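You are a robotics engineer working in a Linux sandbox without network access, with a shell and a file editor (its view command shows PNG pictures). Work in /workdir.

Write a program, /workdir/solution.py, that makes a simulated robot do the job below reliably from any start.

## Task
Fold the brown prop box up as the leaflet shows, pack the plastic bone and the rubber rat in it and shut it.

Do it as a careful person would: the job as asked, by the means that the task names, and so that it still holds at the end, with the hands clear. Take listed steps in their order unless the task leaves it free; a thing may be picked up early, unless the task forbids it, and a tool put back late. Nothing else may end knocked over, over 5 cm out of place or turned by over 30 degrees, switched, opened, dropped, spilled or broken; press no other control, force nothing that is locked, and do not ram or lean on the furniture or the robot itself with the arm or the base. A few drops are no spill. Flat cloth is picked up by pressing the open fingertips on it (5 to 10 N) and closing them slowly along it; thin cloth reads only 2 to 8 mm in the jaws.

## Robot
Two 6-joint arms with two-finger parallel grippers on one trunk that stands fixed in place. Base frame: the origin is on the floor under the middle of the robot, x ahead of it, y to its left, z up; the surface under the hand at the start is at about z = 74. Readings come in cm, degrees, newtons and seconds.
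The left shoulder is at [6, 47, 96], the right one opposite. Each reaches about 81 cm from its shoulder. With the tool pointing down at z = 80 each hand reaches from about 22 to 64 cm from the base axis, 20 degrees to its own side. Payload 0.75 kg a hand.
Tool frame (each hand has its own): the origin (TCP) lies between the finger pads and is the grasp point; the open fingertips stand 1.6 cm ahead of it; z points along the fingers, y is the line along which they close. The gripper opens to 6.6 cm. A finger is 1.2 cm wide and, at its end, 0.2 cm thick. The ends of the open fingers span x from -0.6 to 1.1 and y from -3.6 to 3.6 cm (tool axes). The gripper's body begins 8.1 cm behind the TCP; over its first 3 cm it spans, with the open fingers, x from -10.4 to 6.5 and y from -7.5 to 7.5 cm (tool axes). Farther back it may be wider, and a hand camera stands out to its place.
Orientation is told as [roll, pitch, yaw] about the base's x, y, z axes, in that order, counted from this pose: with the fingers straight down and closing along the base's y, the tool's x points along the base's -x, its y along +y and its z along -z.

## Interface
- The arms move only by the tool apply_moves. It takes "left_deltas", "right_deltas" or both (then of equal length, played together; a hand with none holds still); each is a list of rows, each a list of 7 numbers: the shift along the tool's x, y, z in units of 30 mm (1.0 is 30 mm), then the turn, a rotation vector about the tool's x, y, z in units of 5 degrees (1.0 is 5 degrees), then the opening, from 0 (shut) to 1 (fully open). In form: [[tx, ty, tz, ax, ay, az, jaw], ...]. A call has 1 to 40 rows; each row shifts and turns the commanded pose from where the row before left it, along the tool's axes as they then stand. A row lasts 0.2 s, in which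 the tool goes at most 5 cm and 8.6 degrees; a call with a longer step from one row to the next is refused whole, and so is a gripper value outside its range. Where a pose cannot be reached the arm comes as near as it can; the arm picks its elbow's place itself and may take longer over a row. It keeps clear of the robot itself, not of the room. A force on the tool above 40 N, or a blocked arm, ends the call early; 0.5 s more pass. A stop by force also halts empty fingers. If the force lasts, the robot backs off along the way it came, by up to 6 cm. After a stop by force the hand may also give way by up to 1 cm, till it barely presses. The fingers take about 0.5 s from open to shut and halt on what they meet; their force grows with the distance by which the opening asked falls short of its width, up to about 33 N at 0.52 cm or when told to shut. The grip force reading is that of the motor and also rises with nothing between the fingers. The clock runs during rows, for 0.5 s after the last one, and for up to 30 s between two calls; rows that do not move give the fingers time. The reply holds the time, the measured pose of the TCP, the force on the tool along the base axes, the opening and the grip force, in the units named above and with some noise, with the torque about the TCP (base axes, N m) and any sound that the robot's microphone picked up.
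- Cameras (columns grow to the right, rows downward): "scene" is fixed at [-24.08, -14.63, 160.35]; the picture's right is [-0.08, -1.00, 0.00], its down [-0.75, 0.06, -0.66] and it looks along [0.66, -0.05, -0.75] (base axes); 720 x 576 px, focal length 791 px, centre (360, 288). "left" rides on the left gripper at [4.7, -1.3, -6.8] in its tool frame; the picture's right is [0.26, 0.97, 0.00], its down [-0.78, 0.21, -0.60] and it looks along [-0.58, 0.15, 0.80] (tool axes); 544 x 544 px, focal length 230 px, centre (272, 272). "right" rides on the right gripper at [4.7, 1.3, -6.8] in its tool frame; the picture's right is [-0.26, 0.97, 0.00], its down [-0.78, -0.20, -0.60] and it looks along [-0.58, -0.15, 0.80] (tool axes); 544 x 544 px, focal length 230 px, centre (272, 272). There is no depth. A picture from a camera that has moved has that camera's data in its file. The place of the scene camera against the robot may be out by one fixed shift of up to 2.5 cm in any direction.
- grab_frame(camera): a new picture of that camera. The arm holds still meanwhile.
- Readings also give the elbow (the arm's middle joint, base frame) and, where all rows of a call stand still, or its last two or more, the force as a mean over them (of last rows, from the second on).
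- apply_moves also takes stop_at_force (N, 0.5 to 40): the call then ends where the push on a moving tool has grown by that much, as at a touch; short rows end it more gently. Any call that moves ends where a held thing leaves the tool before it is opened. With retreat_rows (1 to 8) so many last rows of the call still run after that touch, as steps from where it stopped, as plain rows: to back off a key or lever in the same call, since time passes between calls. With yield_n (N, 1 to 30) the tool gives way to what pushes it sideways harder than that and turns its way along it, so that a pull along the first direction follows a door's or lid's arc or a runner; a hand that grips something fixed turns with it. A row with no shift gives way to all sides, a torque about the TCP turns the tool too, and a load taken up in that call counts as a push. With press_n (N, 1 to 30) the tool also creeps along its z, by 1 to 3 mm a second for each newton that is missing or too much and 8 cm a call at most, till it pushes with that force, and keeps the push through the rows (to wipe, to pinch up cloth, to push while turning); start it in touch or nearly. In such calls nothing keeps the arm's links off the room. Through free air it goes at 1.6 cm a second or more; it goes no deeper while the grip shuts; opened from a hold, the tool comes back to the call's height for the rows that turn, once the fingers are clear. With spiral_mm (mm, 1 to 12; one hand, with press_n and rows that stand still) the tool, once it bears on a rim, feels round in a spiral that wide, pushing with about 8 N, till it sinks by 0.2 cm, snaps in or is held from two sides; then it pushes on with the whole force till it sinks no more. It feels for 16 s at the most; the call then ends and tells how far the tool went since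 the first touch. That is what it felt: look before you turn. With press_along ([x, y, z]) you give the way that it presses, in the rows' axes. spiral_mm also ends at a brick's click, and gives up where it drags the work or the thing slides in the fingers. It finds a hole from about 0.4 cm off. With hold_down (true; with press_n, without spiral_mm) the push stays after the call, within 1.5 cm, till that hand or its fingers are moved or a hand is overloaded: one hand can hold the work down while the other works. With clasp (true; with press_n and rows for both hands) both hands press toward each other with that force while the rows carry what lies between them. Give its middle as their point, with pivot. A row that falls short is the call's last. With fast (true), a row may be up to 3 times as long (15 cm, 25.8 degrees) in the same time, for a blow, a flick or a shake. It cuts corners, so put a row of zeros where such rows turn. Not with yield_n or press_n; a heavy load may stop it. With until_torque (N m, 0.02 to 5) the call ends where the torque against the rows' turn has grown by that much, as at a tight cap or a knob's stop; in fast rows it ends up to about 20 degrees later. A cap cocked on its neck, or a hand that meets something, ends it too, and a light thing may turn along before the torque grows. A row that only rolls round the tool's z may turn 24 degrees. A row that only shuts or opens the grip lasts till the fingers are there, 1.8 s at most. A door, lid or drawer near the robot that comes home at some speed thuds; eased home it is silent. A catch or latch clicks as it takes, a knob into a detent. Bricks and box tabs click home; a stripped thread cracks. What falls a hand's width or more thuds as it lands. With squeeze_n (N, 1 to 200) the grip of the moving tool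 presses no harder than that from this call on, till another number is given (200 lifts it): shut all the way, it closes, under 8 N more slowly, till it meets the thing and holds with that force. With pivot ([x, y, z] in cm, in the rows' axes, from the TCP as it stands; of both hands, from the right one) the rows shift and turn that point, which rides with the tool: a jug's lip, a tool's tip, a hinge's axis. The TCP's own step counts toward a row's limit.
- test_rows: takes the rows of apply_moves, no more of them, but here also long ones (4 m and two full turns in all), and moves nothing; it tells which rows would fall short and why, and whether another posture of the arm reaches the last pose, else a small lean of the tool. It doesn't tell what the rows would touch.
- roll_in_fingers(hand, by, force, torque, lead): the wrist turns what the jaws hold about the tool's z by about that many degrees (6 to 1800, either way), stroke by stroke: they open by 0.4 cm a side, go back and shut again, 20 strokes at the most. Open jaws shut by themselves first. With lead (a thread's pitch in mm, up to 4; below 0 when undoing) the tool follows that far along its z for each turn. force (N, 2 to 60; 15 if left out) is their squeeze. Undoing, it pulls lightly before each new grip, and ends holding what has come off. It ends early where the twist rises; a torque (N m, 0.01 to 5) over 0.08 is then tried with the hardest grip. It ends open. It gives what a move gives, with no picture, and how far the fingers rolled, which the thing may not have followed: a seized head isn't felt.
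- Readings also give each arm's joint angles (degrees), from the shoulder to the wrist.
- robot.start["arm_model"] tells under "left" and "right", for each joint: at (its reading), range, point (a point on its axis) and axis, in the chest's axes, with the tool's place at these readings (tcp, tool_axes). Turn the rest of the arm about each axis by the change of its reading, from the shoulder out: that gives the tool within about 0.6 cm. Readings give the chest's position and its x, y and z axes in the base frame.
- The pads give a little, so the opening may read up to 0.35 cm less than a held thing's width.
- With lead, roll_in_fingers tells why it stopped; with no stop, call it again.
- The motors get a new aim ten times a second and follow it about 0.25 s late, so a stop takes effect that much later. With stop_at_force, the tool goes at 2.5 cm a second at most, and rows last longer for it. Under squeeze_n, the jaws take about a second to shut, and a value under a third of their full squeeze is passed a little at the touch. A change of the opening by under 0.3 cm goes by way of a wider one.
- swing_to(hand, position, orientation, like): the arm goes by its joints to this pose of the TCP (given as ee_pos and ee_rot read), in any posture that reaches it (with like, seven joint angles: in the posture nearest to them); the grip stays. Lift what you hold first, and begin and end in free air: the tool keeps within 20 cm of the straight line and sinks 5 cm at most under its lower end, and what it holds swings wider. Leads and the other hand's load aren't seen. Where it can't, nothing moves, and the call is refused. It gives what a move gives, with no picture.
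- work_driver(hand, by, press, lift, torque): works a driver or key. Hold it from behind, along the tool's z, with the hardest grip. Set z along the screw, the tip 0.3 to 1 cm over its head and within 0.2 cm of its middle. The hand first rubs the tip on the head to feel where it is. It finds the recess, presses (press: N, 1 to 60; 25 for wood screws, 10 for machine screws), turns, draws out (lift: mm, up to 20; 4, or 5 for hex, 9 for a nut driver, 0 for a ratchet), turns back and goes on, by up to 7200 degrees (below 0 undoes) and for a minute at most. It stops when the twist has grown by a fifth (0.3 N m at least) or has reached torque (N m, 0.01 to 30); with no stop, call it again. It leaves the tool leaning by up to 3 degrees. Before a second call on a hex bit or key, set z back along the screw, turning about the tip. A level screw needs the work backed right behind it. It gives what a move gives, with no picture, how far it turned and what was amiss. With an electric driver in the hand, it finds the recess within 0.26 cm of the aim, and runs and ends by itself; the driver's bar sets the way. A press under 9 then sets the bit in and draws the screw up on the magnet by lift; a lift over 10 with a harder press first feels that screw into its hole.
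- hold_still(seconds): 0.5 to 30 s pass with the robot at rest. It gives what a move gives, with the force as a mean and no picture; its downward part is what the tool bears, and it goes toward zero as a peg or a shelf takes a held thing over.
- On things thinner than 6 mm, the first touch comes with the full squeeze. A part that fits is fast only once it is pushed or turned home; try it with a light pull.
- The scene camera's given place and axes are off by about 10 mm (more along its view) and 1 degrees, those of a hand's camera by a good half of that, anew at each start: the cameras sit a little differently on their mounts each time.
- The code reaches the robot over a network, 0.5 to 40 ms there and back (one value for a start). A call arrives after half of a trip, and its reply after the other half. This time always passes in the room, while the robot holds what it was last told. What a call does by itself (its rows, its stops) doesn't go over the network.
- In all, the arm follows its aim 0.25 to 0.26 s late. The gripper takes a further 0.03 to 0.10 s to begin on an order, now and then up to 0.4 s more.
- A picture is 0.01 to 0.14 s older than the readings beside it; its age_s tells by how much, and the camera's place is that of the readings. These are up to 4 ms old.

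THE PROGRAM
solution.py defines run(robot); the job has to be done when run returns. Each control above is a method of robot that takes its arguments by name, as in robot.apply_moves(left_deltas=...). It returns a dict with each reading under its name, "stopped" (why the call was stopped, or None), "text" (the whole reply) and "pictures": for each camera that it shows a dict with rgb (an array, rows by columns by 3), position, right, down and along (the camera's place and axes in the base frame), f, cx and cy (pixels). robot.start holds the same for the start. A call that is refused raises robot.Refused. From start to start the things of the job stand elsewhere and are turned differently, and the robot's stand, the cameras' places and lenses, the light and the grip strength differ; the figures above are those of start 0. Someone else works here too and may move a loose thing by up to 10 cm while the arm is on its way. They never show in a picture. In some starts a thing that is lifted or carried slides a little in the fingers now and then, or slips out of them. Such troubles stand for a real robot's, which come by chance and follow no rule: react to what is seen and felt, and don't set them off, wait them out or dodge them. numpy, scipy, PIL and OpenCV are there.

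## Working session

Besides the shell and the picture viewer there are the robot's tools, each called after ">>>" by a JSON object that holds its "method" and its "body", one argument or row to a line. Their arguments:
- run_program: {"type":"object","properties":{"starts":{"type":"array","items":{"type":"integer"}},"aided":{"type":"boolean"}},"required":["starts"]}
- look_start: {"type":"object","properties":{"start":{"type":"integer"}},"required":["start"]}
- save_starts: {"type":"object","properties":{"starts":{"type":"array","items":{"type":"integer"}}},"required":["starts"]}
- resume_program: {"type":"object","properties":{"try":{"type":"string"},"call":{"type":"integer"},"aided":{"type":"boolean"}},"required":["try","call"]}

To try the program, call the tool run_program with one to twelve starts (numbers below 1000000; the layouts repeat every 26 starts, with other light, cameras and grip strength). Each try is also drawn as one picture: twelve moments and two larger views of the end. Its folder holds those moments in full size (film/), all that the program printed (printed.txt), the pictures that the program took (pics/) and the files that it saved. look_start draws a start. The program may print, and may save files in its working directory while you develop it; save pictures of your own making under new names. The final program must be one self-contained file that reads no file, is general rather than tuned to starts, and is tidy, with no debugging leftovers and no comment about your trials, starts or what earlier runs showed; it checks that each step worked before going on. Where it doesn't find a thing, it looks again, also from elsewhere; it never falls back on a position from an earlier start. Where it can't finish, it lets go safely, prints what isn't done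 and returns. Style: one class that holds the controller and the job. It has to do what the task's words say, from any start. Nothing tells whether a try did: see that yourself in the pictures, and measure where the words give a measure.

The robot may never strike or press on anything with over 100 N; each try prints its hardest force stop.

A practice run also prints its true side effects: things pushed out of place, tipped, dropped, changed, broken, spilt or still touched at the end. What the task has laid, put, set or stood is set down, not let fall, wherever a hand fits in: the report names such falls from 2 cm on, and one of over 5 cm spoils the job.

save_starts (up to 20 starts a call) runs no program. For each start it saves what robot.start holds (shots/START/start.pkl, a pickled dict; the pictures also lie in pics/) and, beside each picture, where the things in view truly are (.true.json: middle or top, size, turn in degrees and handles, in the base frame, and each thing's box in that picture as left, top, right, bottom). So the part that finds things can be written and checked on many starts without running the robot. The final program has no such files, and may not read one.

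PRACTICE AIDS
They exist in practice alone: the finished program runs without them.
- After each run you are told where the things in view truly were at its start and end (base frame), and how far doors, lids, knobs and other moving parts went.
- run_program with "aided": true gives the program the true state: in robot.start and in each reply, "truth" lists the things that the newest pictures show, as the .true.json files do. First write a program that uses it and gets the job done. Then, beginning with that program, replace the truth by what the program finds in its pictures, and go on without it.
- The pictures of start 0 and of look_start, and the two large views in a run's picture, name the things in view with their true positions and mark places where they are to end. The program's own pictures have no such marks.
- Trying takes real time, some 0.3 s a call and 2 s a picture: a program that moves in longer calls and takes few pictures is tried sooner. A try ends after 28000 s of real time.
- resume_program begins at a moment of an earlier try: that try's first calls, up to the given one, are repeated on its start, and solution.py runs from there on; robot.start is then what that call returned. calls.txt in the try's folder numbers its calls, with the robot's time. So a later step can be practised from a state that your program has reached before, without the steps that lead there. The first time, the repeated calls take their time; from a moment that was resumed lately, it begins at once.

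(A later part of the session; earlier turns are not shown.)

```bash
cd /workdir; ls; wc -l fin/*; cat b.sh; cat fin/x2.py; cat dry.py | head -80
```

```text
__pycache__
ang.sh
b.sh
dev
dry.py
ed.py
ev.py
fake.py
fin
geo.py
leaf.py
lg.py
lg.sh
m2.sh
maps.py
mk.sh
outline.py
pics
r1.py
r2.py
r3.py
r4.py
r5.py
r6.py
r7.py
r8.py
rec.py
rep.py
runs
shots
solution.py
start0
t.py
t1.py
t10.py
t11.py
t12.py
t13.py
t14.py
t15.py
t16.py
t17.py
t2.py
t3.py
t4.py
t5.py
t6.py
t7.py
t8.py
t9.py
tp1.py
tv0.py
tv1.py
tv2.py
tv3.py
tv4.py
tv5.py
v
vw.py
   303 fin/a_geom.py
   271 fin/b_vision.py
    78 fin/c_room.py
    59 fin/d_ways.py
   320 fin/e_steps.py
   386 fin/f_core.py
   214 fin/g_plan.py
   320 fin/h_fold.py
   168 fin/i_pack.py
    57 fin/j_run.py
     9 fin/x1.py
     2 fin/x2.py
    22 fin/x3.py
    73 fin/z_dev.py
  2282 total
#!/bin/sh
cat fin/[a-y]_*.py fin/z_dev.py fin/$1.py > solution.py; python3 -c "import solution"
def run(robot):
    Dev(robot).go(verbose={8:2,13:2,14:1,15:1,16:2})
import sys,pickle,types,numpy as np; sys.path.insert(0,'/workdir')
from solution import *
import solution as S
STEPS=plan_steps()
class Rob:
    class Refused(Exception): pass
    start=pickle.load(open('/workdir/shots/15/start.pkl','rb'))
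class Dry(BoxJob):
    def __init__(s,pose,folds={},k=7):
        S.plan_steps=lambda:STEPS
        super().__init__(Rob()); s.reply=dict(s.reply); s.state[66:69]=pose; s.state[69:]=fold_vector(folds); s.rec=[]; s.Q=[]
        s.table,s.room,_,_=pickle.load(open(f'/workdir/v/map{k}.pkl','rb')); s.studied={'left','right'}
        for h in HANDS: s.put(h,joints_for(h,*PARKED[h]))
    def put(s,h,q):
        s.arms[h].q=q; t,R=forward(h,q)[:2]; s.reply[h+'_ee_pos']=t; s.reply[h+'_ee_rot']=Rotation.from_matrix(R@DOWN).as_euler('xyz',degrees=True)
        g=SIDE[h]; x=q*[g,1,1,g,1,g]; s.reply[h+'_joint angles']=[x[0],x[1],0,*x[2:]]
    def play(s,hand,steps,**k):
        for q,push,jaw in steps:
            a=s.arms[hand]; a.q,a.push,a.jaw=q,push,jaw; s.next_row(hand); s.Q.append((hand,q,joints_for(hand,*a.sent,q),push))
        s.put(hand,steps[-1][0]); s.reply[hand+'_grip_width']=max(jaw,1.5); return True
    def wait(s,t): pass
    def locate(s,hand,outlooks): s.travel(hand,replace(outlooks[0],jaw=OPEN)); s.Q=[x for x in s.Q if x[3].any()]
    def arrange(s,name,outlooks):
        m=s.choose(name); s.locate(s.steps[name].roles[0].hand,outlooks(*m)); return m
    def move(s,hand,*ways,**k): s.rec+=[(hand,w) for w in ways]; return super().move(hand,*ways,**k)
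```

```bash
cd /workdir; cat fin/f_core.py fin/j_run.py fin/z_dev.py
```

```text
# ---------------------------------------------------------------- the controller and the job

class Stuck(Exception):
    """The job cannot go on."""


@dataclass
class Arm:
    q: np.ndarray               # the joint angles wanted
    sent: tuple                 # the pose last commanded
    jaw: float
    tip: tuple
    push: np.ndarray            # the force wanted, in base axes
    direction: np.ndarray       # the way each joint last went, which sets its friction
    bias: np.ndarray            # the learnt rest of each joint's lag
    bias_variance: np.ndarray


# The estimate: errors of both arms and of the scene camera, the box's x, y, yaw, and all fold angles
STATE = {'left': slice(0, 30), 'right': slice(30, 60), 'scene': slice(60, 66), 'box': slice(66, 69), 'folds': slice(69, 84)}
STATION_GRID = range(30, 55, 2), range(-34, 5, 2), range(-42, 43, 6)     # places considered for the box
STATIONS = np.array(list(product(*STATION_GRID)), float)
PARKED = {'left': (vec(21, 25, 103), about(2, -90) @ DOWN), 'right': (vec(29, -45, 104), DOWN)}


class BoxJob:
    def __init__(self, robot):
        self.robot, self.reply = robot, robot.start
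        self.arms = {h: Arm(read_joints(h, self.reply), read_pose(h, self.reply), self.reply[h + '_grip_width'], tuple(TIP),
                            np.zeros(3), np.zeros(6), np.zeros(6), np.ones(6)) for h in HANDS}
        self.state = np.zeros(84)
        self.state[STATE['box']] = 42, -12, 0
        self.doubt = np.diag(np.r_[ARM_ERROR, ARM_ERROR, [1.6] * 3, [.9] * 3, 12, 12, 25, [.2] * len(NAMES)] ** 2)
        self.colours = {}       # the table's colour as each camera sees it
        self.lenses = {}        # each hand's camera as a view in the tool's frame, with what the fingers hide
        self.room = None        # distance to whatever may stand in an arm's way, over the floor plan
        self.table = None       # distance to the edge of the free table top
        self.items = {}         # (x, y, yaw) of the things still on the table
        self.packed = {}        # (x, y, yaw) in the box frame of those in the box
        self.moves = Counter()  # how often each thing has been moved aside
        self.steps, self.margins = plan_steps(), {}
        self.studied = set()    # the hands whose errors have been measured
        self.fresh = None       # the camera that has seen the box since it was last touched
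        self.heard = ''         # the sounds since the front wall was first rolled
        self.locked = False     # whether the front wall has clicked home

    # ------------------------------------------------------------ driving the soft arms

    def call(self, control, **arguments):
        self.reply = getattr(self.robot, control)(**arguments)
        self.heard += ' '.join(line for line in self.reply['text'].split('\n') if line.startswith('heard'))
        return self.reply

    def wait(self, seconds):
        self.call('hold_still', seconds=seconds)

    def width(self, hand):
        return self.reply[hand + '_grip_width']

    def command(self, hand, share=1.):
        """The pose to command so that the arm, with its sag and friction, rests where wanted and pushes as wanted."""
        arm = self.arms[hand]
        tcp, tool, axes, points = forward(hand, arm.q)
        load = gravity_torque(tcp, tool, axes, points)[0] - 6.5
        trail, push = arm.direction * (FRICTION + [0, .1 * load, 0, 0, 0, 0]), share * arm.push
        if push.any():      # friction reads as force too: keep the two together under the robot's force stop
            friction = np.linalg.lstsq(np.hstack([cross(axes, tcp - points) / 100, axes]), trail * STIFFNESS, rcond=None)[0][:3]
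            shares = np.arange(1, .6, -.04)
            felt = np.linalg.norm(friction + shares[:, None] * push, axis=1)
            push = push * shares[np.argmax(felt < max(43, felt.min() + 1.5))]
        strain = cross(axes, tcp + tool @ arm.tip - points) / 100 @ push / STIFFNESS
        return forward(hand, arm.q + trail + strain + arm.bias - [0, .39 + .22 * load, .05, 0, 0, 0])[:2]

    def next_row(self, hand, share=1.):
        arm, (tcp, tool) = self.arms[hand], self.command(hand, share)
        position, frame = arm.sent
        shift, spin = frame.T @ (tcp - position), rotvec(frame.T @ tool)
        scale = 1 / max(1, np.linalg.norm(shift) / 4.8, np.linalg.norm(spin) / 8.4)
        arm.sent = position + frame @ shift * scale, frame @ turn(spin * scale)
        return [float(x) for x in (*(shift * scale / 3), *(spin * scale / 5), np.clip(arm.jaw / OPEN, 0, 1))]

    def play(self, hand, steps, learn=True, retries=2, smooth=False, **options):
        """Go through steps of (joint angles, push, jaw); where a call ends early, go on from there.  True if all were done."""
        arm, done = self.arms[hand], 0
        while True:
            start = read_joints(hand, self.reply)
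            at, run, rows, marks = arm.q if np.linalg.norm(arm.push) > 5 else start, np.zeros(6), [], []
            for i in range(done, len(steps)):
                change = steps[i][0] - at
                going = (change * arm.direction > 0) | (abs(change) > .12)
                direction = np.where(going, np.sign(change), arm.direction)
                run, at = (direction == arm.direction) * run + going * abs(change), np.where(going, steps[i][0], at)
                reverses, arm.direction = (abs(direction - arm.direction) * FRICTION).max() > .9, direction
                for step in [(arm.q, arm.push, arm.jaw)] * bool(reverses and not smooth) + [steps[i]] * (1 + (i == len(steps) - 1)):
                    arm.q, arm.push, arm.jaw = step
                    rows.append(self.next_row(hand))
                    marks.append((i, replace(arm)))
            last = self.send(hand, rows, **options)
            if last is None:
                break
            done, mark = marks[last]
            if self.reply['stopped']:
                self.resume(hand, steps[done][0] - (steps[done - 1][0] if done else start))
                retries -= 1
            else:       # out of reach: the robot's aim stays at the nearest pose that it can take
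                vars(arm).update(vars(mark))
                if not arm.push.any():
                    arm.q = read_joints(hand, self.reply)
                    arm.sent = self.command(hand)
                done += 1
            if retries < 0 or done == len(steps):
                return retries >= 0 and abs(steps[-1][0] - arm.q).max() < 3
        gripping = self.reply[hand + '_grip_force'] > 8 and self.width(hand) > .1
        if np.linalg.norm(arm.push) < 8 and not gripping and (learn or arm.push.any()):
            noise = vec(.15, .17, .3, .6, .3, .8) ** 2 + arm.push.any() * vec(1.2, .5, .3, 1, .8, .5) ** 2
            variance = arm.bias_variance + .03 * noise
            gain = variance / (variance + noise) * (run > .7)
            lag = np.clip(arm.q - read_joints(hand, self.reply), -2, 2)
            arm.bias, arm.bias_variance = arm.bias + gain * lag, variance * (1 - gain) + .01
        return True

    def send(self, hand, rows, **options):
        """Play rows; if they end early, gives the index of the last one."""
        for first in range(0, len(rows), 40):
            reply = self.call('apply_moves', **{hand + '_deltas': rows[first:first + 40]}, **options)
            why = reply['stopped'] or ''.join(re.findall('out of reach.*', reply['text']))
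            if why:
                row = re.search(r'row (\d+)', why)
                return min(len(rows) - 1, first + (int(row.group(1)) - 1 if row else 0))
        return None

    def resume(self, hand, heading):
        """A stop leaves both arms aimed where they stand: take that up, and press again with a hand that holds."""
        for h, arm in self.arms.items():
            arm.sent, arm.bias, arm.bias_variance = read_pose(h, self.reply), np.zeros(6), np.ones(6)
        arm = self.arms[hand]
        arm.q, arm.push, arm.direction = read_joints(hand, self.reply), np.zeros(3), np.zeros(6)
        arm.bias = np.clip(1.25 * heading, -FRICTION, FRICTION)
        for h in HANDS:
            if self.arms[h].push.any():
                self.call('apply_moves', **{h + '_deltas': [self.next_row(h, share) for share in (.3, .6, .8, 1, 1)]})

    def solve(self, hand, way, near=None):
        """Motor angles that truly bring the tool to a pose given in the box frame, or None."""
        goal = way.carried(*self.frame())
        tcp, tool = goal.tcp, goal.R
        for _ in range(2):
            q = joints_for(hand, tcp, tool, near)
            if q is None:
                return None
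            real_tcp, real_tool, _ = true_pose(hand, q, self.state[STATE[hand]])
            tcp, tool = tcp + goal.tcp - real_tcp, goal.R @ real_tool.T @ tool
        q = joints_for(hand, tcp, tool, near)
        return None if q is None or joint_margin(q) < -6 else np.clip(q, *(JOINT_RANGE + [3, -3]).T)

    def in_box(self, way):
        origin, frame = self.frame()
        return way.carried(-frame.T @ origin, frame.T)

    def here(self, hand, measured=False):
        """The hand's pose in the box frame: as wanted, or as read."""
        arm = self.arms[hand]
        tcp, tool, _ = true_pose(hand, read_joints(hand, self.reply) if measured else arm.q, self.state[STATE[hand]])
        return self.in_box(Way(tcp + tool @ arm.tip, tool, arm.jaw, arm.push, tip=arm.tip))

    def move(self, hand, *ways, step=2, **options):
        """Go in straight lines through poses given in the box frame."""
        arm, frame, steps = self.arms[hand], self.frame()[1], []
        arm.tip = ways[0].tip
        last, q = self.here(hand), arm.q
        for way in ways:
            spin, more = rotvec(way.R @ last.R.T), np.subtract(way.push, last.push)
            count = int(np.ceil(max(way.rows, np.linalg.norm(way.p - last.p) / step, np.linalg.norm(spin) / 5,
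                                    np.linalg.norm(more) / 4) - 1e-3))
            for t in np.arange(1, count + 1) / count:
                q = self.solve(hand, replace(way, p=last.p + t * (way.p - last.p), R=turn(t * spin) @ last.R), q)
                if q is None:
                    raise Stuck(f'the {hand} hand cannot reach its work')
                steps.append((q, (frame @ (last.push + t * more)).round(6), last.jaw + t * (way.jaw - last.jaw)))
            last = way
        return self.play(hand, steps, **options)

    def approach(self, hand, *ways):
        """A move that should touch nothing."""
        if not self.move(hand, *ways, retries=0):
            raise Stuck(f'the {hand} hand met something on its way')

    # ------------------------------------------------------------ free air

    def arm_margin(self, hand, tcp, tool, jaw=OPEN, reach=57):
        """How far (cm, roughly) any array of poses in the base frame is from the arm's limits and from obstacles."""
        q, elbow, stretch = inverse(hand, tcp, tool)
        corners = tcp[..., None, :] + GRIPPER_CORNERS @ np.swapaxes(tool, -1, -2)
        trunk = np.maximum(corners[..., 0] - 19, corners[..., 2] - 86).min(-1)
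        margins = [joint_margin(q) / 4 - 1, (q[..., 4] - 12) / 4, reach - stretch, trunk, (corners[..., 2].min(-1) - TABLE_Z) * 3]
        if self.room is not None:
            balls, radii = hand_balls(tcp, tool, jaw)
            forearm = elbow[..., None, :] + (balls[..., len(GRIPPER) - 1, :] - elbow)[..., None, :] * np.arange(4)[:, None] / 4
            margins += [(floor_plan(self.room, balls) - radii).min(-1), floor_plan(self.room, forearm).min(-1) - 4]
        return np.min(margins, 0), q

    def card_points(self):
        """Points all over the box as it now stands, in the base frame."""
        origin, frame = self.frame()
        return origin + box_points(self.state[STATE['folds']]) @ frame.T

    def air_margin(self, hand, poses, jaw):
        """The margin of poses (TCP, axes) that are to touch nothing: not the box, the things or the other hand."""
        tcp, tool = (np.array(x) for x in zip(*poses))
        balls, radii = hand_balls(tcp, tool, jaw)
        card = self.card_points()
        other = HANDS[hand == 'left']
        other_balls, other_radii = hand_balls(*forward(other, self.arms[other].q)[:2], self.arms[other].jaw)
        margins = [self.arm_margin(hand, tcp, tool, jaw, 60)[0] + 2,
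                   (balls[..., 2] - radii).min(-1) - TABLE_Z - 3.5,
                   (np.linalg.norm(balls[:, :, None] - other_balls, axis=-1) - radii[:, None] - other_radii).min((1, 2)) - 2,
                   (cKDTree(card).query(balls)[0] - radii).min(-1) - 1]
        return np.min(margins, 0)

    def swing(self, hand, goal, jaw, **options):
        """Go to joint angles by the route that keeps best clear: direct, higher up, or drawn back."""
        arm = self.arms[hand]

        def detour(q, lift, pull):
            tcp, tool = forward(hand, q)[:2]
            return joints_for(hand, tcp + lift * UP - pull * unit((tcp - SHOULDER[hand]) * [1, 1, 0]), tool, q)

        def spread(route):
            stops, path = [arm.q, *route, goal], []
            for a, b in zip(stops, stops[1:]):
                (p0, r0), (p1, r1) = forward(hand, a)[:2], forward(hand, b)[:2]
                count = 1 + int(max(abs(b - a).max() / 6, np.linalg.norm(p1 - p0) / 3.5, np.linalg.norm(rotvec(r0.T @ r1)) / 6.5))
                path += [a + (b - a) * t for t in np.arange(1, count + 1) / count]
            return path

        home = joints_for(hand, *PARKED[hand])
        detours = [[]] + [[detour(arm.q, *d), detour(goal, *d)] for d in ((6, 0), (13, 3), (6, 10), (13, 18))]
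        detours += [[detour(arm.q, 8, 4), home, detour(goal, 8, 4)], [home]]
        ends = min(1, self.air_margin(hand, [forward(hand, q)[:2] for q in (arm.q, goal)], jaw).min() - .3)
        best = -np.inf, None
        for route in detours:
            if best[0] < ends and all(q is not None for q in route):
                path = spread(route)
                margin = self.air_margin(hand, [forward(hand, q)[:2] for q in path], jaw).min()
                if margin > best[0] + .2:
                    best = margin, path
        return self.play(hand, [(q, np.zeros(3), jaw) for q in best[1]], smooth=True, **options)

    def travel(self, hand, way, **options):
        goal = self.solve(hand, way)
        if goal is None:
            raise Stuck(f'the {hand} hand cannot reach its work')
        self.arms[hand].tip = way.tip
        return self.swing(hand, goal, way.jaw, **options)

    def park(self, hand):
        goal = joints_for(hand, *PARKED[hand])
        if abs(goal - self.arms[hand].q).max() > 3:
            self.swing(hand, goal, OPEN)

    def draw_back(self, hand):
        """From the start pose: straight back towards the trunk before anything else."""
        tcp, tool = forward(hand, self.arms[hand].q)[:2]
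        back = vec(min(tcp[0], PARKED[hand][0][0] + 4), tcp[1], max(tcp[2], 101))
        for position, axes in ((back, tool), (back, PARKED[hand][1])):
            self.move(hand, self.in_box(Way(position, axes, tip=(0, 0, 0))), step=3.5, smooth=True)
        self.park(hand)

    # ------------------------------------------------------------ keeping track of the box

    def frame(self):
        return box_frame(self.state[STATE['box']])

    def angle(self, name):
        return self.state[STATE['folds']][INDEX[name]]

    def spread(self, part):
        return np.sqrt(np.diag(self.doubt)[STATE[part]])

    def disturbed(self, shift=1.2, spin=3.):
        """The box has been touched: it may have slid, and its creases may have crept."""
        folds, self.fresh = self.state[STATE['folds']], None
        creep = np.where((folds > 3) & ~(self.locked & HELD_BY_TABS), 1.2, .15)
        self.doubt[66:, 66:] += np.diag(np.r_[shift, shift, spin, creep] ** 2)

    def expect(self, name, angle, spread):
        i = STATE['folds'].start + INDEX[name]
        self.state[i], self.doubt[i], self.doubt[:, i] = angle, 0, 0
        self.doubt[i, i] = spread ** 2

    def shoot(self, camera):
        picture = self.robot.grab_frame(camera=camera)['pictures'][camera]
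        return camera, picture, None if camera == 'scene' else read_joints(camera, self.reply)

    def camera(self, name, picture, q):
        """A camera's true axes (rows) and place in the base frame, and how they depend on the estimate."""
        error = self.state[STATE[name]]
        axes, eye = np.array([picture[k] for k in ('right', 'down', 'along')], float).T, np.array(picture['position'], float)
        if name == 'scene':
            axes, eye, jacobian = turn(error[3:]) @ axes, eye + error[:3], np.eye(6)
        else:
            read_tcp, read_tool = forward(name, q)[:2]
            tcp, tool, jacobian = true_pose(name, q, error)
            axes, eye = tool @ turn(error[9:12]) @ read_tool.T @ axes, tcp + tool @ (read_tool.T @ (eye - read_tcp) + error[6:9])
            jacobian[:3] += np.radians(cross(jacobian[3:].T, eye - tcp).T)
            jacobian[:3, 6:9] = jacobian[3:, 9:12] = tool
        u, _, vt = np.linalg.svd(axes)
        return (u @ vt).T, eye, jacobian

    def view(self, shot):
        """A shot, prepared, with its camera in the base frame but heights counted from the table."""
        name, picture, q = shot
        axes, eye, _ = self.camera(*shot)
        view = prepare(picture, self.colours.get(name, np.zeros(3)))
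        view.axes, view.eye = axes, eye - TABLE_Z * UP
        if name not in self.colours:
            rays = view.rays(np.moveaxis(np.indices(view.tint.shape)[::-1], 0, -1))
            ground = view.eye[:2] - rays[..., :2] * view.eye[2] / np.minimum(rays[..., 2:], -.01)
            where = (ground[..., 0] > 28) & (np.linalg.norm(ground - self.state[STATE['box']][:2] + [0, 6], axis=-1) < 28)
            colour = table_colour(picture['rgb'], where) if where.sum() > 5000 else None
            if colour is None:
                return None
            self.colours[name] = colour
            return self.view(shot)
        if name in HANDS:
            tcp, tool = forward(name, q)[:2]
            hidden = np.minimum(view.hidden, self.lenses.get(name, view).hidden)
            self.lenses[name] = replace(view, axes=axes @ tool, eye=tool.T @ (eye - tcp), hidden=hidden)
        return view

    def interpret(self, shot, view, doubt, guess=None):
        """Fit the box to a shot, afresh or from a guessed change: share and number of points matched, estimate, doubt, change."""
        axes, eye, jacobian = self.camera(*shot)
        state, folds = self.state.copy(), self.state[STATE['folds']].copy()

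        def from_box():
            origin, frame = box_frame(state[STATE['box']])
            view.axes, view.eye = axes @ frame, frame.T @ (eye - origin)
            return origin, frame

        origin, frame = from_box()
        shift, _, spin = np.sqrt(np.diag(doubt)[STATE['box']])
        if shift > 8:
            found = search_box(view, folds, min(2.5 * shift, 32), min(3 * spin, 72))
            state[STATE['box']] += *(frame[:2, :2] @ found[:2]), found[2]
            origin, frame = from_box()
        link = np.zeros((6 + len(NAMES), len(state)))
        link[:6, STATE[shot[0]]], link[6:, STATE['folds']] = jacobian, np.eye(len(NAMES))
        link[[0, 1, 5], [66, 67, 68]], link[:3, 68] = -1, -np.radians(cross(UP, eye - origin))
        link[:6] = np.kron(np.eye(2), frame.T) @ link[:6]
        prior = link @ doubt @ link.T + np.diag(np.r_[[.05] * 3, [.1] * 3, [.3] * len(NAMES)] ** 2)
        if guess is None:
            change, left, hits, share = self.fit(view, folds, prior)
        else:
            change, left, hits, share = fit_edges(view, folds, prior, guess, (2.8, 2, 1.4, 1.1, 1))
            share *= change @ np.linalg.solve(prior, change) < 45
        gain = doubt @ link.T @ np.linalg.inv(prior)
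        doubt = doubt - gain @ (prior - left) @ gain.T
        return share, hits, state + gain @ change, (doubt + doubt.T) / 2, change

    fit = staticmethod(fit_box)

    def update(self, shot, slack=5):
        """Correct the estimate by a shot.  False if it does not fit even with the box moved and its creases off by `slack`."""
        known, view = shot[0] in self.colours, self.view(shot)
        if view is None:
            return False
        fit = self.interpret(shot, view, self.doubt)
        if fit[0] < .82:
            worked = MOVED_BY @ (self.state[STATE['folds']] > 15)
            moved = self.interpret(shot, view, self.doubt + np.diag(np.r_[np.zeros(66), 5, 5, 10, slack * worked] ** 2))
            if moved[0] > max(fit[0] + .1, .78) and moved[1] > fit[1]:
                fit = self.interpret(shot, view, self.doubt, guess=moved[4])
                fit = moved if fit[0] < moved[0] - .05 else fit
        share, hits, state, doubt, _ = fit
        if hits < 35 or share < .7:
            if not known:
                del self.colours[shot[0]]
            return False
        self.state, self.doubt, self.fresh = state, doubt, shot[0]
        return True

    def look(self, camera, **options):
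        return self.update(self.shoot(camera), **options)

    # ------------------------------------------------------------ the job

    def stages(self):
        """Each stage's title, whether its result is in place, and its work."""
        yield 'finding the things', self.table is not None, self.survey
        yield 'measuring the right hand', 'right' in self.studied, partial(self.study, 'right', 7)
        for name in ('left side', 'right side'):
            yield f'raising the {name}', self.locked or self.angle(name) > 70, partial(self.crease, name, 81, 76, WALL_BENDING)
        for name in ('left front ear', 'right front ear', 'left back ear', 'right back ear'):
            yield f'turning the {name} in', self.locked or self.angle(name) > 64, partial(self.turn_ear, name)
        yield 'creasing the top of the front wall', self.locked or self.inner_slope() > 38, self.bend_wall_top
        yield 'locking the front wall', self.locked, self.roll_front_wall
        for name in ('left lid wing', 'right lid wing'):
            yield f'raising the {name}', self.angle(name) > 80, partial(self.crease, name, 90, 84, WING_BENDING)
        yield 'creasing the lid flap', self.angle('lid flap') > 48, partial(self.crease, 'lid flap', 56, 50, WING_BENDING[:3])
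        yield 'raising the back wall', self.angle('back wall') + self.angle('lid') > 16, self.raise_back_wall
        for name in (RAT, BONE):
            yield f'packing the {name}', name in self.packed, partial(self.pack, name)
        yield 'shutting the lid', self.lid_is_shut(), self.shut

    def perform(self, title, work):
        work()

    def run(self):
        """Go through the stages; after a setback, look at the box afresh and take up whatever is not in place."""
        setbacks, title = Counter(), None
        while max(setbacks.values(), default=0) < 3:
            try:
                if setbacks and self.table is not None:
                    self.disturbed(1.5, 4)
                    self.find_box('right')
                for title, done, work in self.stages():
                    if not done:
                        self.perform(title, work)
                self.let_go()
                return
            except (Stuck, self.robot.Refused) as trouble:
                setbacks[title] += 1
                self.setback(title, trouble)
                self.let_go()
        print('Not done:', '; '.join(title for title, done, _ in self.stages() if not done))

    def setback(self, title, trouble):
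        print(f'Setback in {title}: {trouble}')

    def let_go(self):
        """Stop pressing, set down whatever is held, and take both hands clear."""
        for hand in HANDS:
            way = self.here(hand, measured=True)
            with suppress(Stuck, self.robot.Refused):
                if way.p[2] < 12:
                    wide = min(OPEN, self.width(hand) + 1.5)
                    self.move(hand, way.raised(0, rows=3), way.raised(.3, jaw=wide, rows=3), way.raised(12 - way.p[2], jaw=wide), learn=False)
        for hand in HANDS:
            with suppress(self.robot.Refused):
                self.park(hand)


# ================================================================ development only
import pickle, time, os, traceback
cv2.setNumThreads(1)
np.set_printoptions(precision=2, suppress=True, linewidth=200)
STD=('clock','ee_pos','ee_rot','force','torque','grip_width','grip_force','joint angles','elbow','chest position','chest axes','mean force')
def V(v,d=1): return '('+','.join(f'{x+0:.{d}f}' for x in np.round(v,d)+0.)+')'
def short(n): return ''.join(w[0] for w in n.split())
class Dev(BoxJob):
    def __init__(s,robot):
        super().__init__(robot); s.out=open('log.txt','w'); s.calls=0; s.T={}; s.shots=[]; s.verbose=0; s.told={}; s.note(robot.start); s.t0=time.time()
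    def say(s,*a): print(f'#{s.calls}',*a,file=s.out,flush=True)
    def note(s,r):
        for t in r.get('truth',[]): s.T[t['name'].replace('brown prop box ','')]=t
    def call(s,control,**k):
        r=super().call(control,**k); s.calls+=1; s.note(r)
        extra=[l for l in r['text'].split('\n') if l.split(':')[0].replace('left_','').replace('right_','') not in STD and 'allow a turn' not in l and 'stops so far' not in l]
        extra=' '.join(extra).replace('stopped: ','').replace('the force on the tool passed its limit','F').replace(' hand','').replace('out of reach, approached as far as the arm can','OUT').split('(the readings')[0].split('; the commanded')[0]
        if extra: s.say('  !',extra[:330],*[V(s.here(h,True).p) for h in HANDS if h+'_deltas' in k])
        return r
    def shoot(s,camera):
        r=s.robot.grab_frame(camera=camera); s.calls+=1; s.note(r); s.seen=[t['name'].replace('brown prop box ','') for t in r.get('truth',[])]
        shot=(camera,r['pictures'][camera],None if camera=='scene' else read_joints(camera,s.reply)); s.shot_no=s.calls
        pic={k:v for k,v in shot[1].items() if k!='rgb'}; pic['rgb']=cv2.imencode('.png',shot[1]['rgb'])[1]
        pickle.dump(dict(shot=(camera,pic,shot[2]),state=s.state.copy(),doubt=s.doubt.astype(np.float64),colours=dict(s.colours),T=dict(s.T),items=dict(s.items)),open(f'shot{s.calls:03d}.pkl','wb'))
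        return shot
    def fit(s,view,folds,prior):
        r=fit_box(view,folds,prior); s.fits.append(r); s.scanned=np.flatnonzero(np.diag(prior)[6:]>16); return r
    def errors(s):
        b=s.T.get('brown prop box'); f=s.state[STATE['folds']]; sd=s.spread('folds'); x=s.state[STATE['box']]
        e='' if not b else 'e'+V([*(x[:2]-b['centre'][:2]),wrap(x[2]-b['yaw']-180)])
        tr=lambda n:s.T[n]['now'] if n in s.T else np.nan
        return V(x,0)+e+' '+' '.join(f"{short(n)}={f[i]:.0f}~{sd[i]:.0f}"+(f'/{tr(n):.0f}' if n in s.T else '') for i,n in enumerate(NAMES) if i in s.scanned or abs(f[i]-tr(n))>5)
    def update(s,shot,**k):
        s.scanned=[]; s.fits=[]; ok=super().update(shot,**k)
        s.say('  look',shot[0][0],'ok' if ok else 'BAD',*[f'{r[2]}:{r[3]:.2f}' for r in s.fits],s.errors()); return ok
    def sight(s,name,shot,middle,half):
        ok=super().sight(name,shot,middle,half); t=s.T.get(name)
        s.say('  sight',name,ok,V(s.items[name]) if ok else '',V([*(s.items[name][:2]-t['centre'][:2]),wrap(s.items[name][2]-t['yaw'],180)]) if ok and t else ''); return ok
    def drag(s,goal): s.say(' drag',V(s.state[66:69],0),'->',V(goal,0)); super().drag(goal)
    def stroke(s,f,a,sq,dip,**k):
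        r=super().stroke(f,a,sq,dip,**k); s.say(f' stroke {a:.0f} sq{sq:.0f}',V(f.along[:2],0),f.slant,f.corner,'peak',r and round(r)); return r
    def overbend(s,f,a,*k): s.say(f' overbend {a:.0f}'); return super().overbend(f,a,*k)
    def plan_carry(s,name,*a,**k):
        r=super().plan_carry(name,*a,**k); s.say(' carry',name,f'{r[0]:.1f}',r[1],*([V(r[2],0),V(r[3][0].R[:,2])] if r[1] else [])); return r
    def move(s,hand,*ways,**k):
        r=super().move(hand,*ways,**k)
        if s.verbose:
            h=s.here(hand,True); p=h.p; s.say('   ',hand[0],V(p),'e'+V(p-ways[-1].p),'r'+V(rotvec(h.R@ways[-1].R.T)),f'j{ways[-1].jaw:.1f}',f'w{s.width(hand):.1f}','F'+V(s.frame()[1].T@s.reply[hand+'_force'],0),s.spy())
        return r
    def spy(s):
        if not s.T or s.verbose<2: return ''
        s.note(s.robot.grab_frame(camera='scene')); s.calls+=1; now={short(n):round(s.T[n]['now']) for n in NAMES if n in s.T and 'now' in s.T[n]}; b=s.T['brown prop box']; x=s.state[66:69]
        o=' '.join(f'{k}={v}' for k,v in now.items() if abs(v-s.told.get(k,0))>2); s.told.update({k:v for k,v in now.items() if abs(v-s.told.get(k,0))>2})
        return o+' B'+V([*((b['centre'][:2]-x[:2])@s.frame()[1][:2,:2]),wrap(b['yaw']+180-x[2])])
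    def store(s):
        d={k:v for k,v in s.__dict__.items() if k not in('robot','reply','out','steps','margins','fits','last_fit','verbose','last','verb','t0')}; d['arms']={h:vars(a) for h,a in s.arms.items()}
        d['lenses']={h:{k:(x if k in('f','centre','hidden','axes','eye') else None) for k,x in vars(a).items()} for h,a in s.lenses.items()}
        pickle.dump(d,open(f'state{s.calls}.pkl','wb'))
    def load(s,f):
        s.__dict__.update(pickle.load(open(f,'rb'))); s.arms={h:Arm(**a) for h,a in s.arms.items()}; s.lenses={h:View(**a) for h,a in s.lenses.items()}
    def perform(s,title,work):
        i=[t for t,_,_ in s.stages()].index(title); s.verbose=s.verb.get(i,0); s.say(f'== {i} {title} t={s.reply["clock"]:.0f} real={time.time()-s.t0:.0f}'); s.store()
        if i>s.last: raise StopIteration
        work(); s.verbose=0
    def setback(s,title,trouble): s.say('== SETBACK',title,str(trouble)[:200]); s.verbose=0
    def go(s,last=99,verbose={}):
        s.last,s.verb=last,verbose
        try: s.run()
        except StopIteration: pass
        except Exception as e: s.say('== FAIL',traceback.format_exc()[-900:])
        s.say('== END',f't={s.reply["clock"]:.0f} real={time.time()-s.t0:.0f}',s.lid_is_shut(),list(s.packed))
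```

```bash
cd /workdir; cat fin/h_fold.py
```

```text
    # ------------------------------------------------------------ folding with one hand

    def seat(self, flap, inside, angle, width, roll, press):
        """Set the inner fingertip on the card and the outer one beside the panel's edge."""
        origin, frame = self.frame()
        beyond = .3 * unit((origin + frame @ flap.hinge - SHOULDER['right']) * [1, 1, 0]) @ frame
        self.approach('right', *(flap.way(inside, z, roll, width).shifted(beyond) for z in (7, flap.length * sin(angle) + 1.5, 1.2)))
        self.move('right', flap.way(inside, .2, roll, width, press=3, rows=3), flap.way(inside, .2, roll, width, press=press, rows=4))

    def stroke(self, flap, angle, squeeze, dip, top=42, on_to=0, hold=4, press=26):
        """Pinch the panel's edge and roll the hand, so that friction lifts it.  Gives the angle reached, or None if it slips."""
        flap = flap.toed(4)
        inside = max(-2.4, flap.length * cos(angle) + .65 + .2 * (angle < 8) - OPEN)
        level = (dip - np.degrees(.22 / flap.span(inside, 0, angle))) * (angle < 20)
        width, way = flap.span(inside, level, angle), partial(flap.way, inside, .2)
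        self.seat(flap, inside, angle, min(OPEN, width + 1), level, press)
        pinch = [way(level + roll, width, width - bite, press) for roll, bite in PINCHING]
        self.move('right', way(level, width, width, press, 3), *pinch, squeeze_n=squeeze)
        slid = max(0, width - self.width('right') - .15)
        caught, place = slid < min(PINCHING[-1][1] - .6, .3 - inside), inside + slid
        roll, peak, ways, eased = level + PINCHING[-1][0], angle, [], .7 * press

        def against(a, roll, bite, press):
            return way(roll, flap.gap(place, roll, a), flap.gap(place, roll, a) - bite, press)

        if caught:
            for roll in np.linspace(roll + 3, top, int(top / 4)):
                peak = roll + np.degrees(np.arcsin(min(.95, sin(angle) - place * sin(roll) / flap.length)))
                width = flap.span(place, roll, peak)
                ways.append(way(roll, width, width - 1.5, np.interp(roll, [15, 42], [press, eased])))
            self.move('right', *ways)
            caught = self.width('right') > ways[-1].jaw + .5 or peak > top + 35
        if caught:
            if on_to > peak > top + 40:
                self.move('right', *(against(a, top, .3, eased) for a in np.linspace(peak, on_to, 8)), squeeze_n=22, learn=False)
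                peak = on_to
            self.wait(hold)
        rest = max(angle, .55 * (peak - 25))
        wide, half = min(OPEN, flap.gap(place, 0, rest) + 1.2), roll / 2 * (peak <= 90)
        if peak > 90:
            back = [against(a, np.interp(a, [rest, 90, peak], [0, 5, top]), -.3, eased) for a in np.linspace(peak, rest, 12)[1:]]
        else:
            back = [way(roll - 1, width, press=15), way(roll - 2, wide, press=14, rows=4), way(half, wide, press=10)]
        self.move('right', *back, way(half, wide, press=10, rows=2), flap.way(inside, 1.2, half, wide, rows=3),
                  flap.way(inside, 7, 0, wide), learn=False)
        return peak if caught else None

    def overbend(self, flap, angle, schedule, hold):
        """Bend a half-raised panel far beyond upright and hold it there, so that it springs back to upright."""
        inside, press = max(-4.3, flap.length * cos(angle) - 5.8), schedule[0][2]
        wide = min(OPEN, flap.gap(inside, 0, angle) + 1)
        self.seat(flap, inside, angle, wide, 0, press)
        angles, rolls, presses = np.array([(angle, 0, press)] + [row for row in schedule if row[0] > angle + 4]).T

        def against(a, bite, share):
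            roll = np.interp(a, angles, rolls)
            width = flap.gap(inside, roll, a)
            return flap.way(inside, .2, roll, width, width - bite, share * np.interp(a, angles, presses))

        sweep = np.linspace(angle, angles[-1], int((angles[-1] - angle) / 5) + 2)
        self.move('right', *(against(a, .2, 1) for a in sweep), squeeze_n=30, learn=False)
        self.wait(hold)
        self.move('right', *(against(a, 0, .8) for a in sweep[::-2] if a > .6 * angles[-1] - 14),
                  flap.way(inside, .2, 0, wide, press=press / 2, rows=3), learn=False)
        self.move('right', flap.way(inside, 1, 0, wide, rows=3), flap.way(inside, 7, 0, wide))
        return angles[-1]

    def sprung_back(self, name, before, peak):
        """A crease has been bent to `peak`, if all went well; otherwise it is as before."""
        hoped = max(before, .62 * (peak - 12))
        self.disturbed()
        self.expect(name, .35 * before + .65 * hoped, max(5, (hoped - before) / 3))

    def crease(self, name, goal, enough, schedule):
        """Work a panel up until it stands at `goal` by itself."""
        slips = overbends = 0
        for _ in range(12):
            flap, = self.arrange(name, Flap.outlooks)
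            angle = self.angle(name)
            if angle < 55:
                peak = self.stroke(flap, angle, 11, DIPS[slips], on_to=min(125, 1.67 * goal + 20))
            else:
                peak, overbends = self.overbend(flap, angle, schedule, 7 + 6 * overbends), overbends + 1
            slips += peak is None
            self.sprung_back(name, angle, peak or 0)
            for ear in (other for other in NAMES if PANELS[other][0] == name and angle >= 55):
                self.expect(ear, self.angle(ear) - 2, 4.5)
            self.locate('right', flap.outlooks())
            if self.angle(name) >= goal or slips == len(DIPS) or overbends == 2:
                break
        if self.angle(name) < enough:
            raise Stuck(f'the {name} does not stay up')

    def turn_ear(self, name):
        """Sweep an ear in, past its place, until it stays across the end of the tray."""
        for attempt in range(5):
            second = bool(self.angle(name) > 24)
            ear = self.arrange(name, lambda *ears: ears[second].outlooks())[second]
            ear = replace(ear, wall=self.angle(PANELS[name][0]))
            angle, peak = self.angle(name), ear.sweep[-1][1] + 5 * max(0, attempt - 1) * second
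            start = angle if second else angle - 14
            self.approach('right', *(ear.astride(start, z) for z in (8.5, 6, 1.5)), ear.way(start, 1, wider=3))
            self.move('right', ear.way(start, press=3, rows=3, wider=3), ear.way(start, press=11, rows=3, wider=3))
            self.move('right', *(ear.way(a, press=11, wider=max(0, angle - a) / 5) for a in np.linspace(start, peak, int((peak - start) / 6))),
                      squeeze_n=15, learn=False)
            self.wait(6 if second else .5)
            rest = .6 * (peak - 14) - 4
            self.move('right', *(ear.way(a, press=6) for a in np.linspace(peak, rest, 5)), ear.way(rest, press=4.5, rows=2, wider=1),
                      ear.way(rest, 1.2, rows=3, wider=1), ear.way(rest, 8, wider=1), learn=False)
            self.sprung_back(name, angle, peak - 10)
            self.disturbed(.5, 4)
            self.locate('right', replace(ear, sweep=EAR_SWEEPS[1]).outlooks())
            if self.angle(name) > 73 - 3 * max(0, attempt - 1):
                return
        raise Stuck(f'the {name} does not stay in')

    def inner_slope(self):
        """The angle from the top of the front wall to the free edge of the inner wall."""
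        inner = self.angle('inner wall')
        return self.angle('wall top') + atan2(4.58 * sin(inner), .68 + 4.58 * cos(inner))

    def lift_inner_edge(self):
        """Raise the edge of the inner wall just enough for a finger to get under it."""
        for dip in DIPS:
            flap, = self.arrange('inner wall', Flap.outlooks)
            lifted = self.stroke(flap, max(0, self.inner_slope()), 9, dip, top=30, hold=3) is not None
            self.disturbed()
            for name in ('wall top', 'inner wall'):
                self.expect(name, self.angle(name) + 3 * lifted, 3.5)
            self.locate('right', flap.outlooks())
            if self.inner_slope() >= (7 if lifted else 11):
                return
        if self.inner_slope() < 4:
            raise Stuck('the inner wall cannot be lifted')

    # ------------------------------------------------------------ folding with both hands

    def hold(self, hand, way, press):
        self.travel(hand, way.raised(11))
        self.touch_down(hand, replace(way, push=-press * UP))
        self.disturbed(.3, 1)

    def bend_wall_top(self):
        """With the front wall held flat, bend the inner wall up at the crease on top of the front wall."""
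        for goal in (7, 12, 16):
            if self.inner_slope() < goal:
                self.lift_inner_edge()
            left, holder = self.arrange('wall top', Across.front_outlooks)
            self.hold('right', holder, 25)
            self.locate('left', left.front_outlooks())
            start = self.inner_slope()
            self.move('left', left.front((22, 7), 46, 2.5), left.front((21, 2), 46, 2.5), left.front((20, .2), 46, 2.5, push=(0, -2), rows=4))
            for angles in ((0, start, start + 10, start + 20), (max(45, start + 25), 58, 70), (82, 94, 104)):
                self.move('left', *map(left.under_inner_wall, angles), learn=False)
            self.wait(5)
            self.move('left', left.under_inner_wall(80), left.under_inner_wall(60), left.front((20, 3), 50, 2.5),
                      left.front((20, 8), 46, 2.5), learn=False)
            self.lift_off('right')
            self.sprung_back('wall top', start, 96)
            self.expect('inner wall', self.angle('inner wall'), 2.5)
            self.locate('left', left.front_outlooks())
            if self.inner_slope() > 40:
                return
        raise Stuck('the top of the front wall does not bend')

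    def lift_front_wall(self, left):
        """Pull the front wall up by the inner wall, far enough for the fingers to get behind it."""
        for _ in range(3):
            if self.angle('front wall') > 13:
                return
            grip = partial(left.round_inner_wall, top=self.inner_slope())
            wall = self.angle('front wall')
            self.move('left', grip(wall, width=3.2, out=8), grip(wall, width=3.2, out=4))
            self.move('left', grip(wall, width=3.2), grip(wall, width=0, rows=5), grip(wall, width=0, rows=3), squeeze_n=25, learn=False)
            self.move('left', *(grip(a, width=0, lift=min(6, a / 3)) for a in (max(wall, 10), 20, 30, 36)))
            self.wait(3)
            self.move('left', grip(22, width=0), grip(22, width=3.2, rows=4), grip(22, width=3.2, out=5))
            self.disturbed(.3, 1)
            self.expect('front wall', 15, 7)
            self.locate('left', left.front_outlooks())
        if self.angle('front wall') < 10:
            raise Stuck('the front wall does not come up')

    def roll_in(self, left):
        """Stand the front wall up and turn the inner wall down over the ears."""
        wall = self.angle('front wall')
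        if wall < 38:
            self.move('left', left.front((17.3, 8), 30), left.front((16, 3.5), 42), left.front((15, 1.2), 50))
            for angles in ((wall - 5, wall + 5, wall + 15), (max(48, wall + 20), 60), (72, 80, 86)):
                self.move('left', *map(left.under_front_wall, angles))
            self.wait(3)
            self.move('left', left.under_front_wall(65), left.under_front_wall(45, .5), left.rolling_in(0, 1.5))
        else:
            self.move('left', left.rolling_in(0, 4), left.rolling_in(0, 1.5))
        for stage in range(len(ROLLING) - 1):
            self.move('left', *map(left.rolling_in, np.linspace(stage, stage + 1, 6)[stage > 0:]), squeeze_n=40, learn=False)
        self.move('left', left.front((8.85, .1), 6, 3.3, push=(-2, -5), rows=5), left.front((8.85, 0), 6, 3.3, push=(-2, -7), rows=3), learn=False)
        for width, jaw, press in ((2.4, 2.4, 4), (1.7, 1.6, 3), (1.1, .8, 0), (1, 0, 0)):
            self.move('left', left.front((8.85, .1), 5, width, jaw, (0, -press), 5), learn=False)
        self.move('left', left.front((9, .6), 5, 1.3, 0, rows=2), left.front((9.6, .8), 5, 2.6, rows=4), learn=False)

    def pull_home(self, left):
        """Squeeze the rolled wall at its foot and pull it down until its tabs click into the base."""
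        self.move('left', left.front((9.6, .9), 1, 2.6, rows=3))
        for squeeze, pulls in ((10, (16,)), (33, (15, 28, 10, 30))):
            self.move('left', left.front((8.85, .9), 1, 1, .8, rows=5), left.front((8.85, .9), 1, 1, 0, rows=5), squeeze_n=squeeze, learn=False)
            for pull in pulls:
                if self.heard.count('click') < 2:
                    self.move('left', left.front((8.85, .7), 1, 1, 0, (0, -pull), 5), learn=False)
        self.move('left', left.front((8.85, .9), 1, 1, 0, rows=3), left.front((9.6, 1), 2, 2.6, rows=4), left.front((9.6, 7.5), 6, 2.6))

    def press_rim(self):
        """Press the top of the rolled wall flat."""
        way, = self.arrange('wall rim', lambda way: [way.raised(8)])
        self.move('right', way.raised(5), way.raised(1))
        for press in (5, 15, 25):
            self.move('right', replace(way, push=-press * UP, rows=4), learn=False)
        self.lift_off('right', 8)
        self.disturbed(.5, 1.5)
        self.locate('right', [way.raised(8)])

    def roll_front_wall(self):
        for _ in range(3):
            left, holder = self.arrange('front wall', Across.front_outlooks)
            self.hold('right', holder, 25)
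            self.locate('left', left.front_outlooks())
            if self.angle('front wall') < 78:
                self.lift_front_wall(left)
                self.roll_in(left)
            else:
                self.move('left', left.front((9.6, 8), 3, 2.8), left.front((9.6, 4), 2, 2.8))
            self.pull_home(left)
            self.lift_off('right')
            self.disturbed(.6, 1.5)
            locked = 'click' in self.heard
            for name, angle, spread in (('front wall', 89, 12), ('wall top', 82, 6), ('inner wall', 97, 12), ('left side', 90, 3),
                                        ('right side', 90, 3), ('left front ear', 90, 4), ('right front ear', 90, 4)):
                self.expect(name, angle, 1.5 if locked else spread)
            self.locate('left', left.front_outlooks())
            if self.angle('front wall') > 78:
                self.press_rim()
                if 'click' in self.heard:
                    self.expect('wall top', 92, 2)
                    self.expect('inner wall', 88, 2)
                    self.locked = True
                    return
        raise Stuck('the tabs of the front wall do not lock')

    def raise_back_wall(self):
        """With the base held down, swing the lid up by its flap, which creases the back wall."""
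        for _ in range(3):
            right, holder = self.arrange('back wall', lambda right, _: right.flap_outlooks(self.angle('back wall'), self.angle('lid flap')))
            if 'left' not in self.studied:
                self.study('left', 5)
            self.hold('left', holder, 20)
            start = self.angle('back wall') + self.angle('lid')
            self.locate('right', right.flap_outlooks(start, self.angle('lid flap')))
            grip = partial(right.round_lid_flap, flap=self.angle('lid flap'))
            self.move('right', grip(start, width=3.5, out=7), grip(start, width=3.5, out=3))
            self.move('right', grip(start, width=3.5), grip(start, width=0, rows=5), grip(start, width=0), squeeze_n=15, learn=False)
            for rises in ((8, 16), (24, 35), (50, 65), (80,)):
                self.move('right', *(grip(max(rise, start), width=0, lift=1) for rise in rises))
            self.wait(3)
            self.move('right', grip(60, width=0), grip(40, width=0), grip(40, width=3.5, rows=4), grip(40, width=3.5, out=5))
            self.lift_off('left')
            self.disturbed(.6, 1.5)
            self.expect('back wall', 22, 8)
            self.expect('lid', 3, 4.5)
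            self.locate('right', right.flap_outlooks(30, self.angle('lid flap')))
            if self.angle('back wall') + self.angle('lid') > 18:
                return
        raise Stuck('the back wall does not come up')

    def lid_is_shut(self):
        return self.angle('back wall') + self.angle('lid') > 174

    def press_lid(self, right):
        self.move('right', right.on_lid(5.7, 7), right.on_lid(5.6, 12), learn=False)
        self.wait(10)
        self.move('right', right.on_lid(5.9, rows=3), right.on_lid(7, rows=3), right.on_lid(14))

    def check_lid(self, right):
        """Look at the lid after it has had time to spring open."""
        self.wait(8)
        self.disturbed(1, 2)
        for name, angle, spread in (('back wall', 87, 4), ('lid', 88, 14), ('lid flap', 86, 4), ('left back ear', 90, 2), ('right back ear', 90, 2)):
            self.expect(name, angle, spread)
        self.locate('right', [right.between((y, z), roll, OPEN) for y, z, roll in ((5, 20, -14), (0, 21, -25))])

    def shut(self):
        """Hold the front wall, swing the lid over, tuck its flap in behind the wall and press it home."""
        for _ in range(3):
            right, left = self.arrange('lid', lambda right, _: right.lid_outlooks())
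            self.locate('left', [replace(left.on_wall_top(11, 4), jaw=OPEN)])
            self.move('left', left.on_wall_top(8, 2.5), left.on_wall_top(5.6, 1.2))
            self.move('left', left.on_wall_top(5.55, -.1, rows=4))
            self.move('left', left.on_wall_top(5.2, press=3, rows=3), left.on_wall_top(5.2, press=20, rows=5))
            self.disturbed(.3, 1)
            self.locate('right', right.lid_outlooks())
            wall, lid = self.angle('back wall'), self.angle('lid')
            behind = right.behind_lid(wall, lid, 14, -65, push=0, off=4)
            self.travel('right', right.between((-36, 24), -40))
            self.move('right', right.between((min(-33, behind.p[1] - 4), behind.p[2] + 2), -65), behind)
            for ways in right.closing(wall, lid, self.angle('lid flap')):
                self.move('right', *ways, squeeze_n=40, learn=False)
            self.move('left', left.on_wall_top(5.2, rows=4), left.on_wall_top(5.6, 1.5, rows=3), left.on_wall_top(11, 7))
            self.move('right', right.tucking(8, 8.4, (0, -5), 1.2), learn=False)
            self.press_lid(right)
            self.expect('back wall', 88, 2)
            self.expect('lid', 92, 2)
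            self.park('left')
            self.check_lid(right)
            if not self.lid_is_shut() and self.angle('back wall') + self.angle('lid') > 163:
                self.move('right', right.on_lid(11))
                self.press_lid(right)
                self.check_lid(right)
            if self.lid_is_shut():
                return
        raise Stuck('the lid does not stay shut')
```

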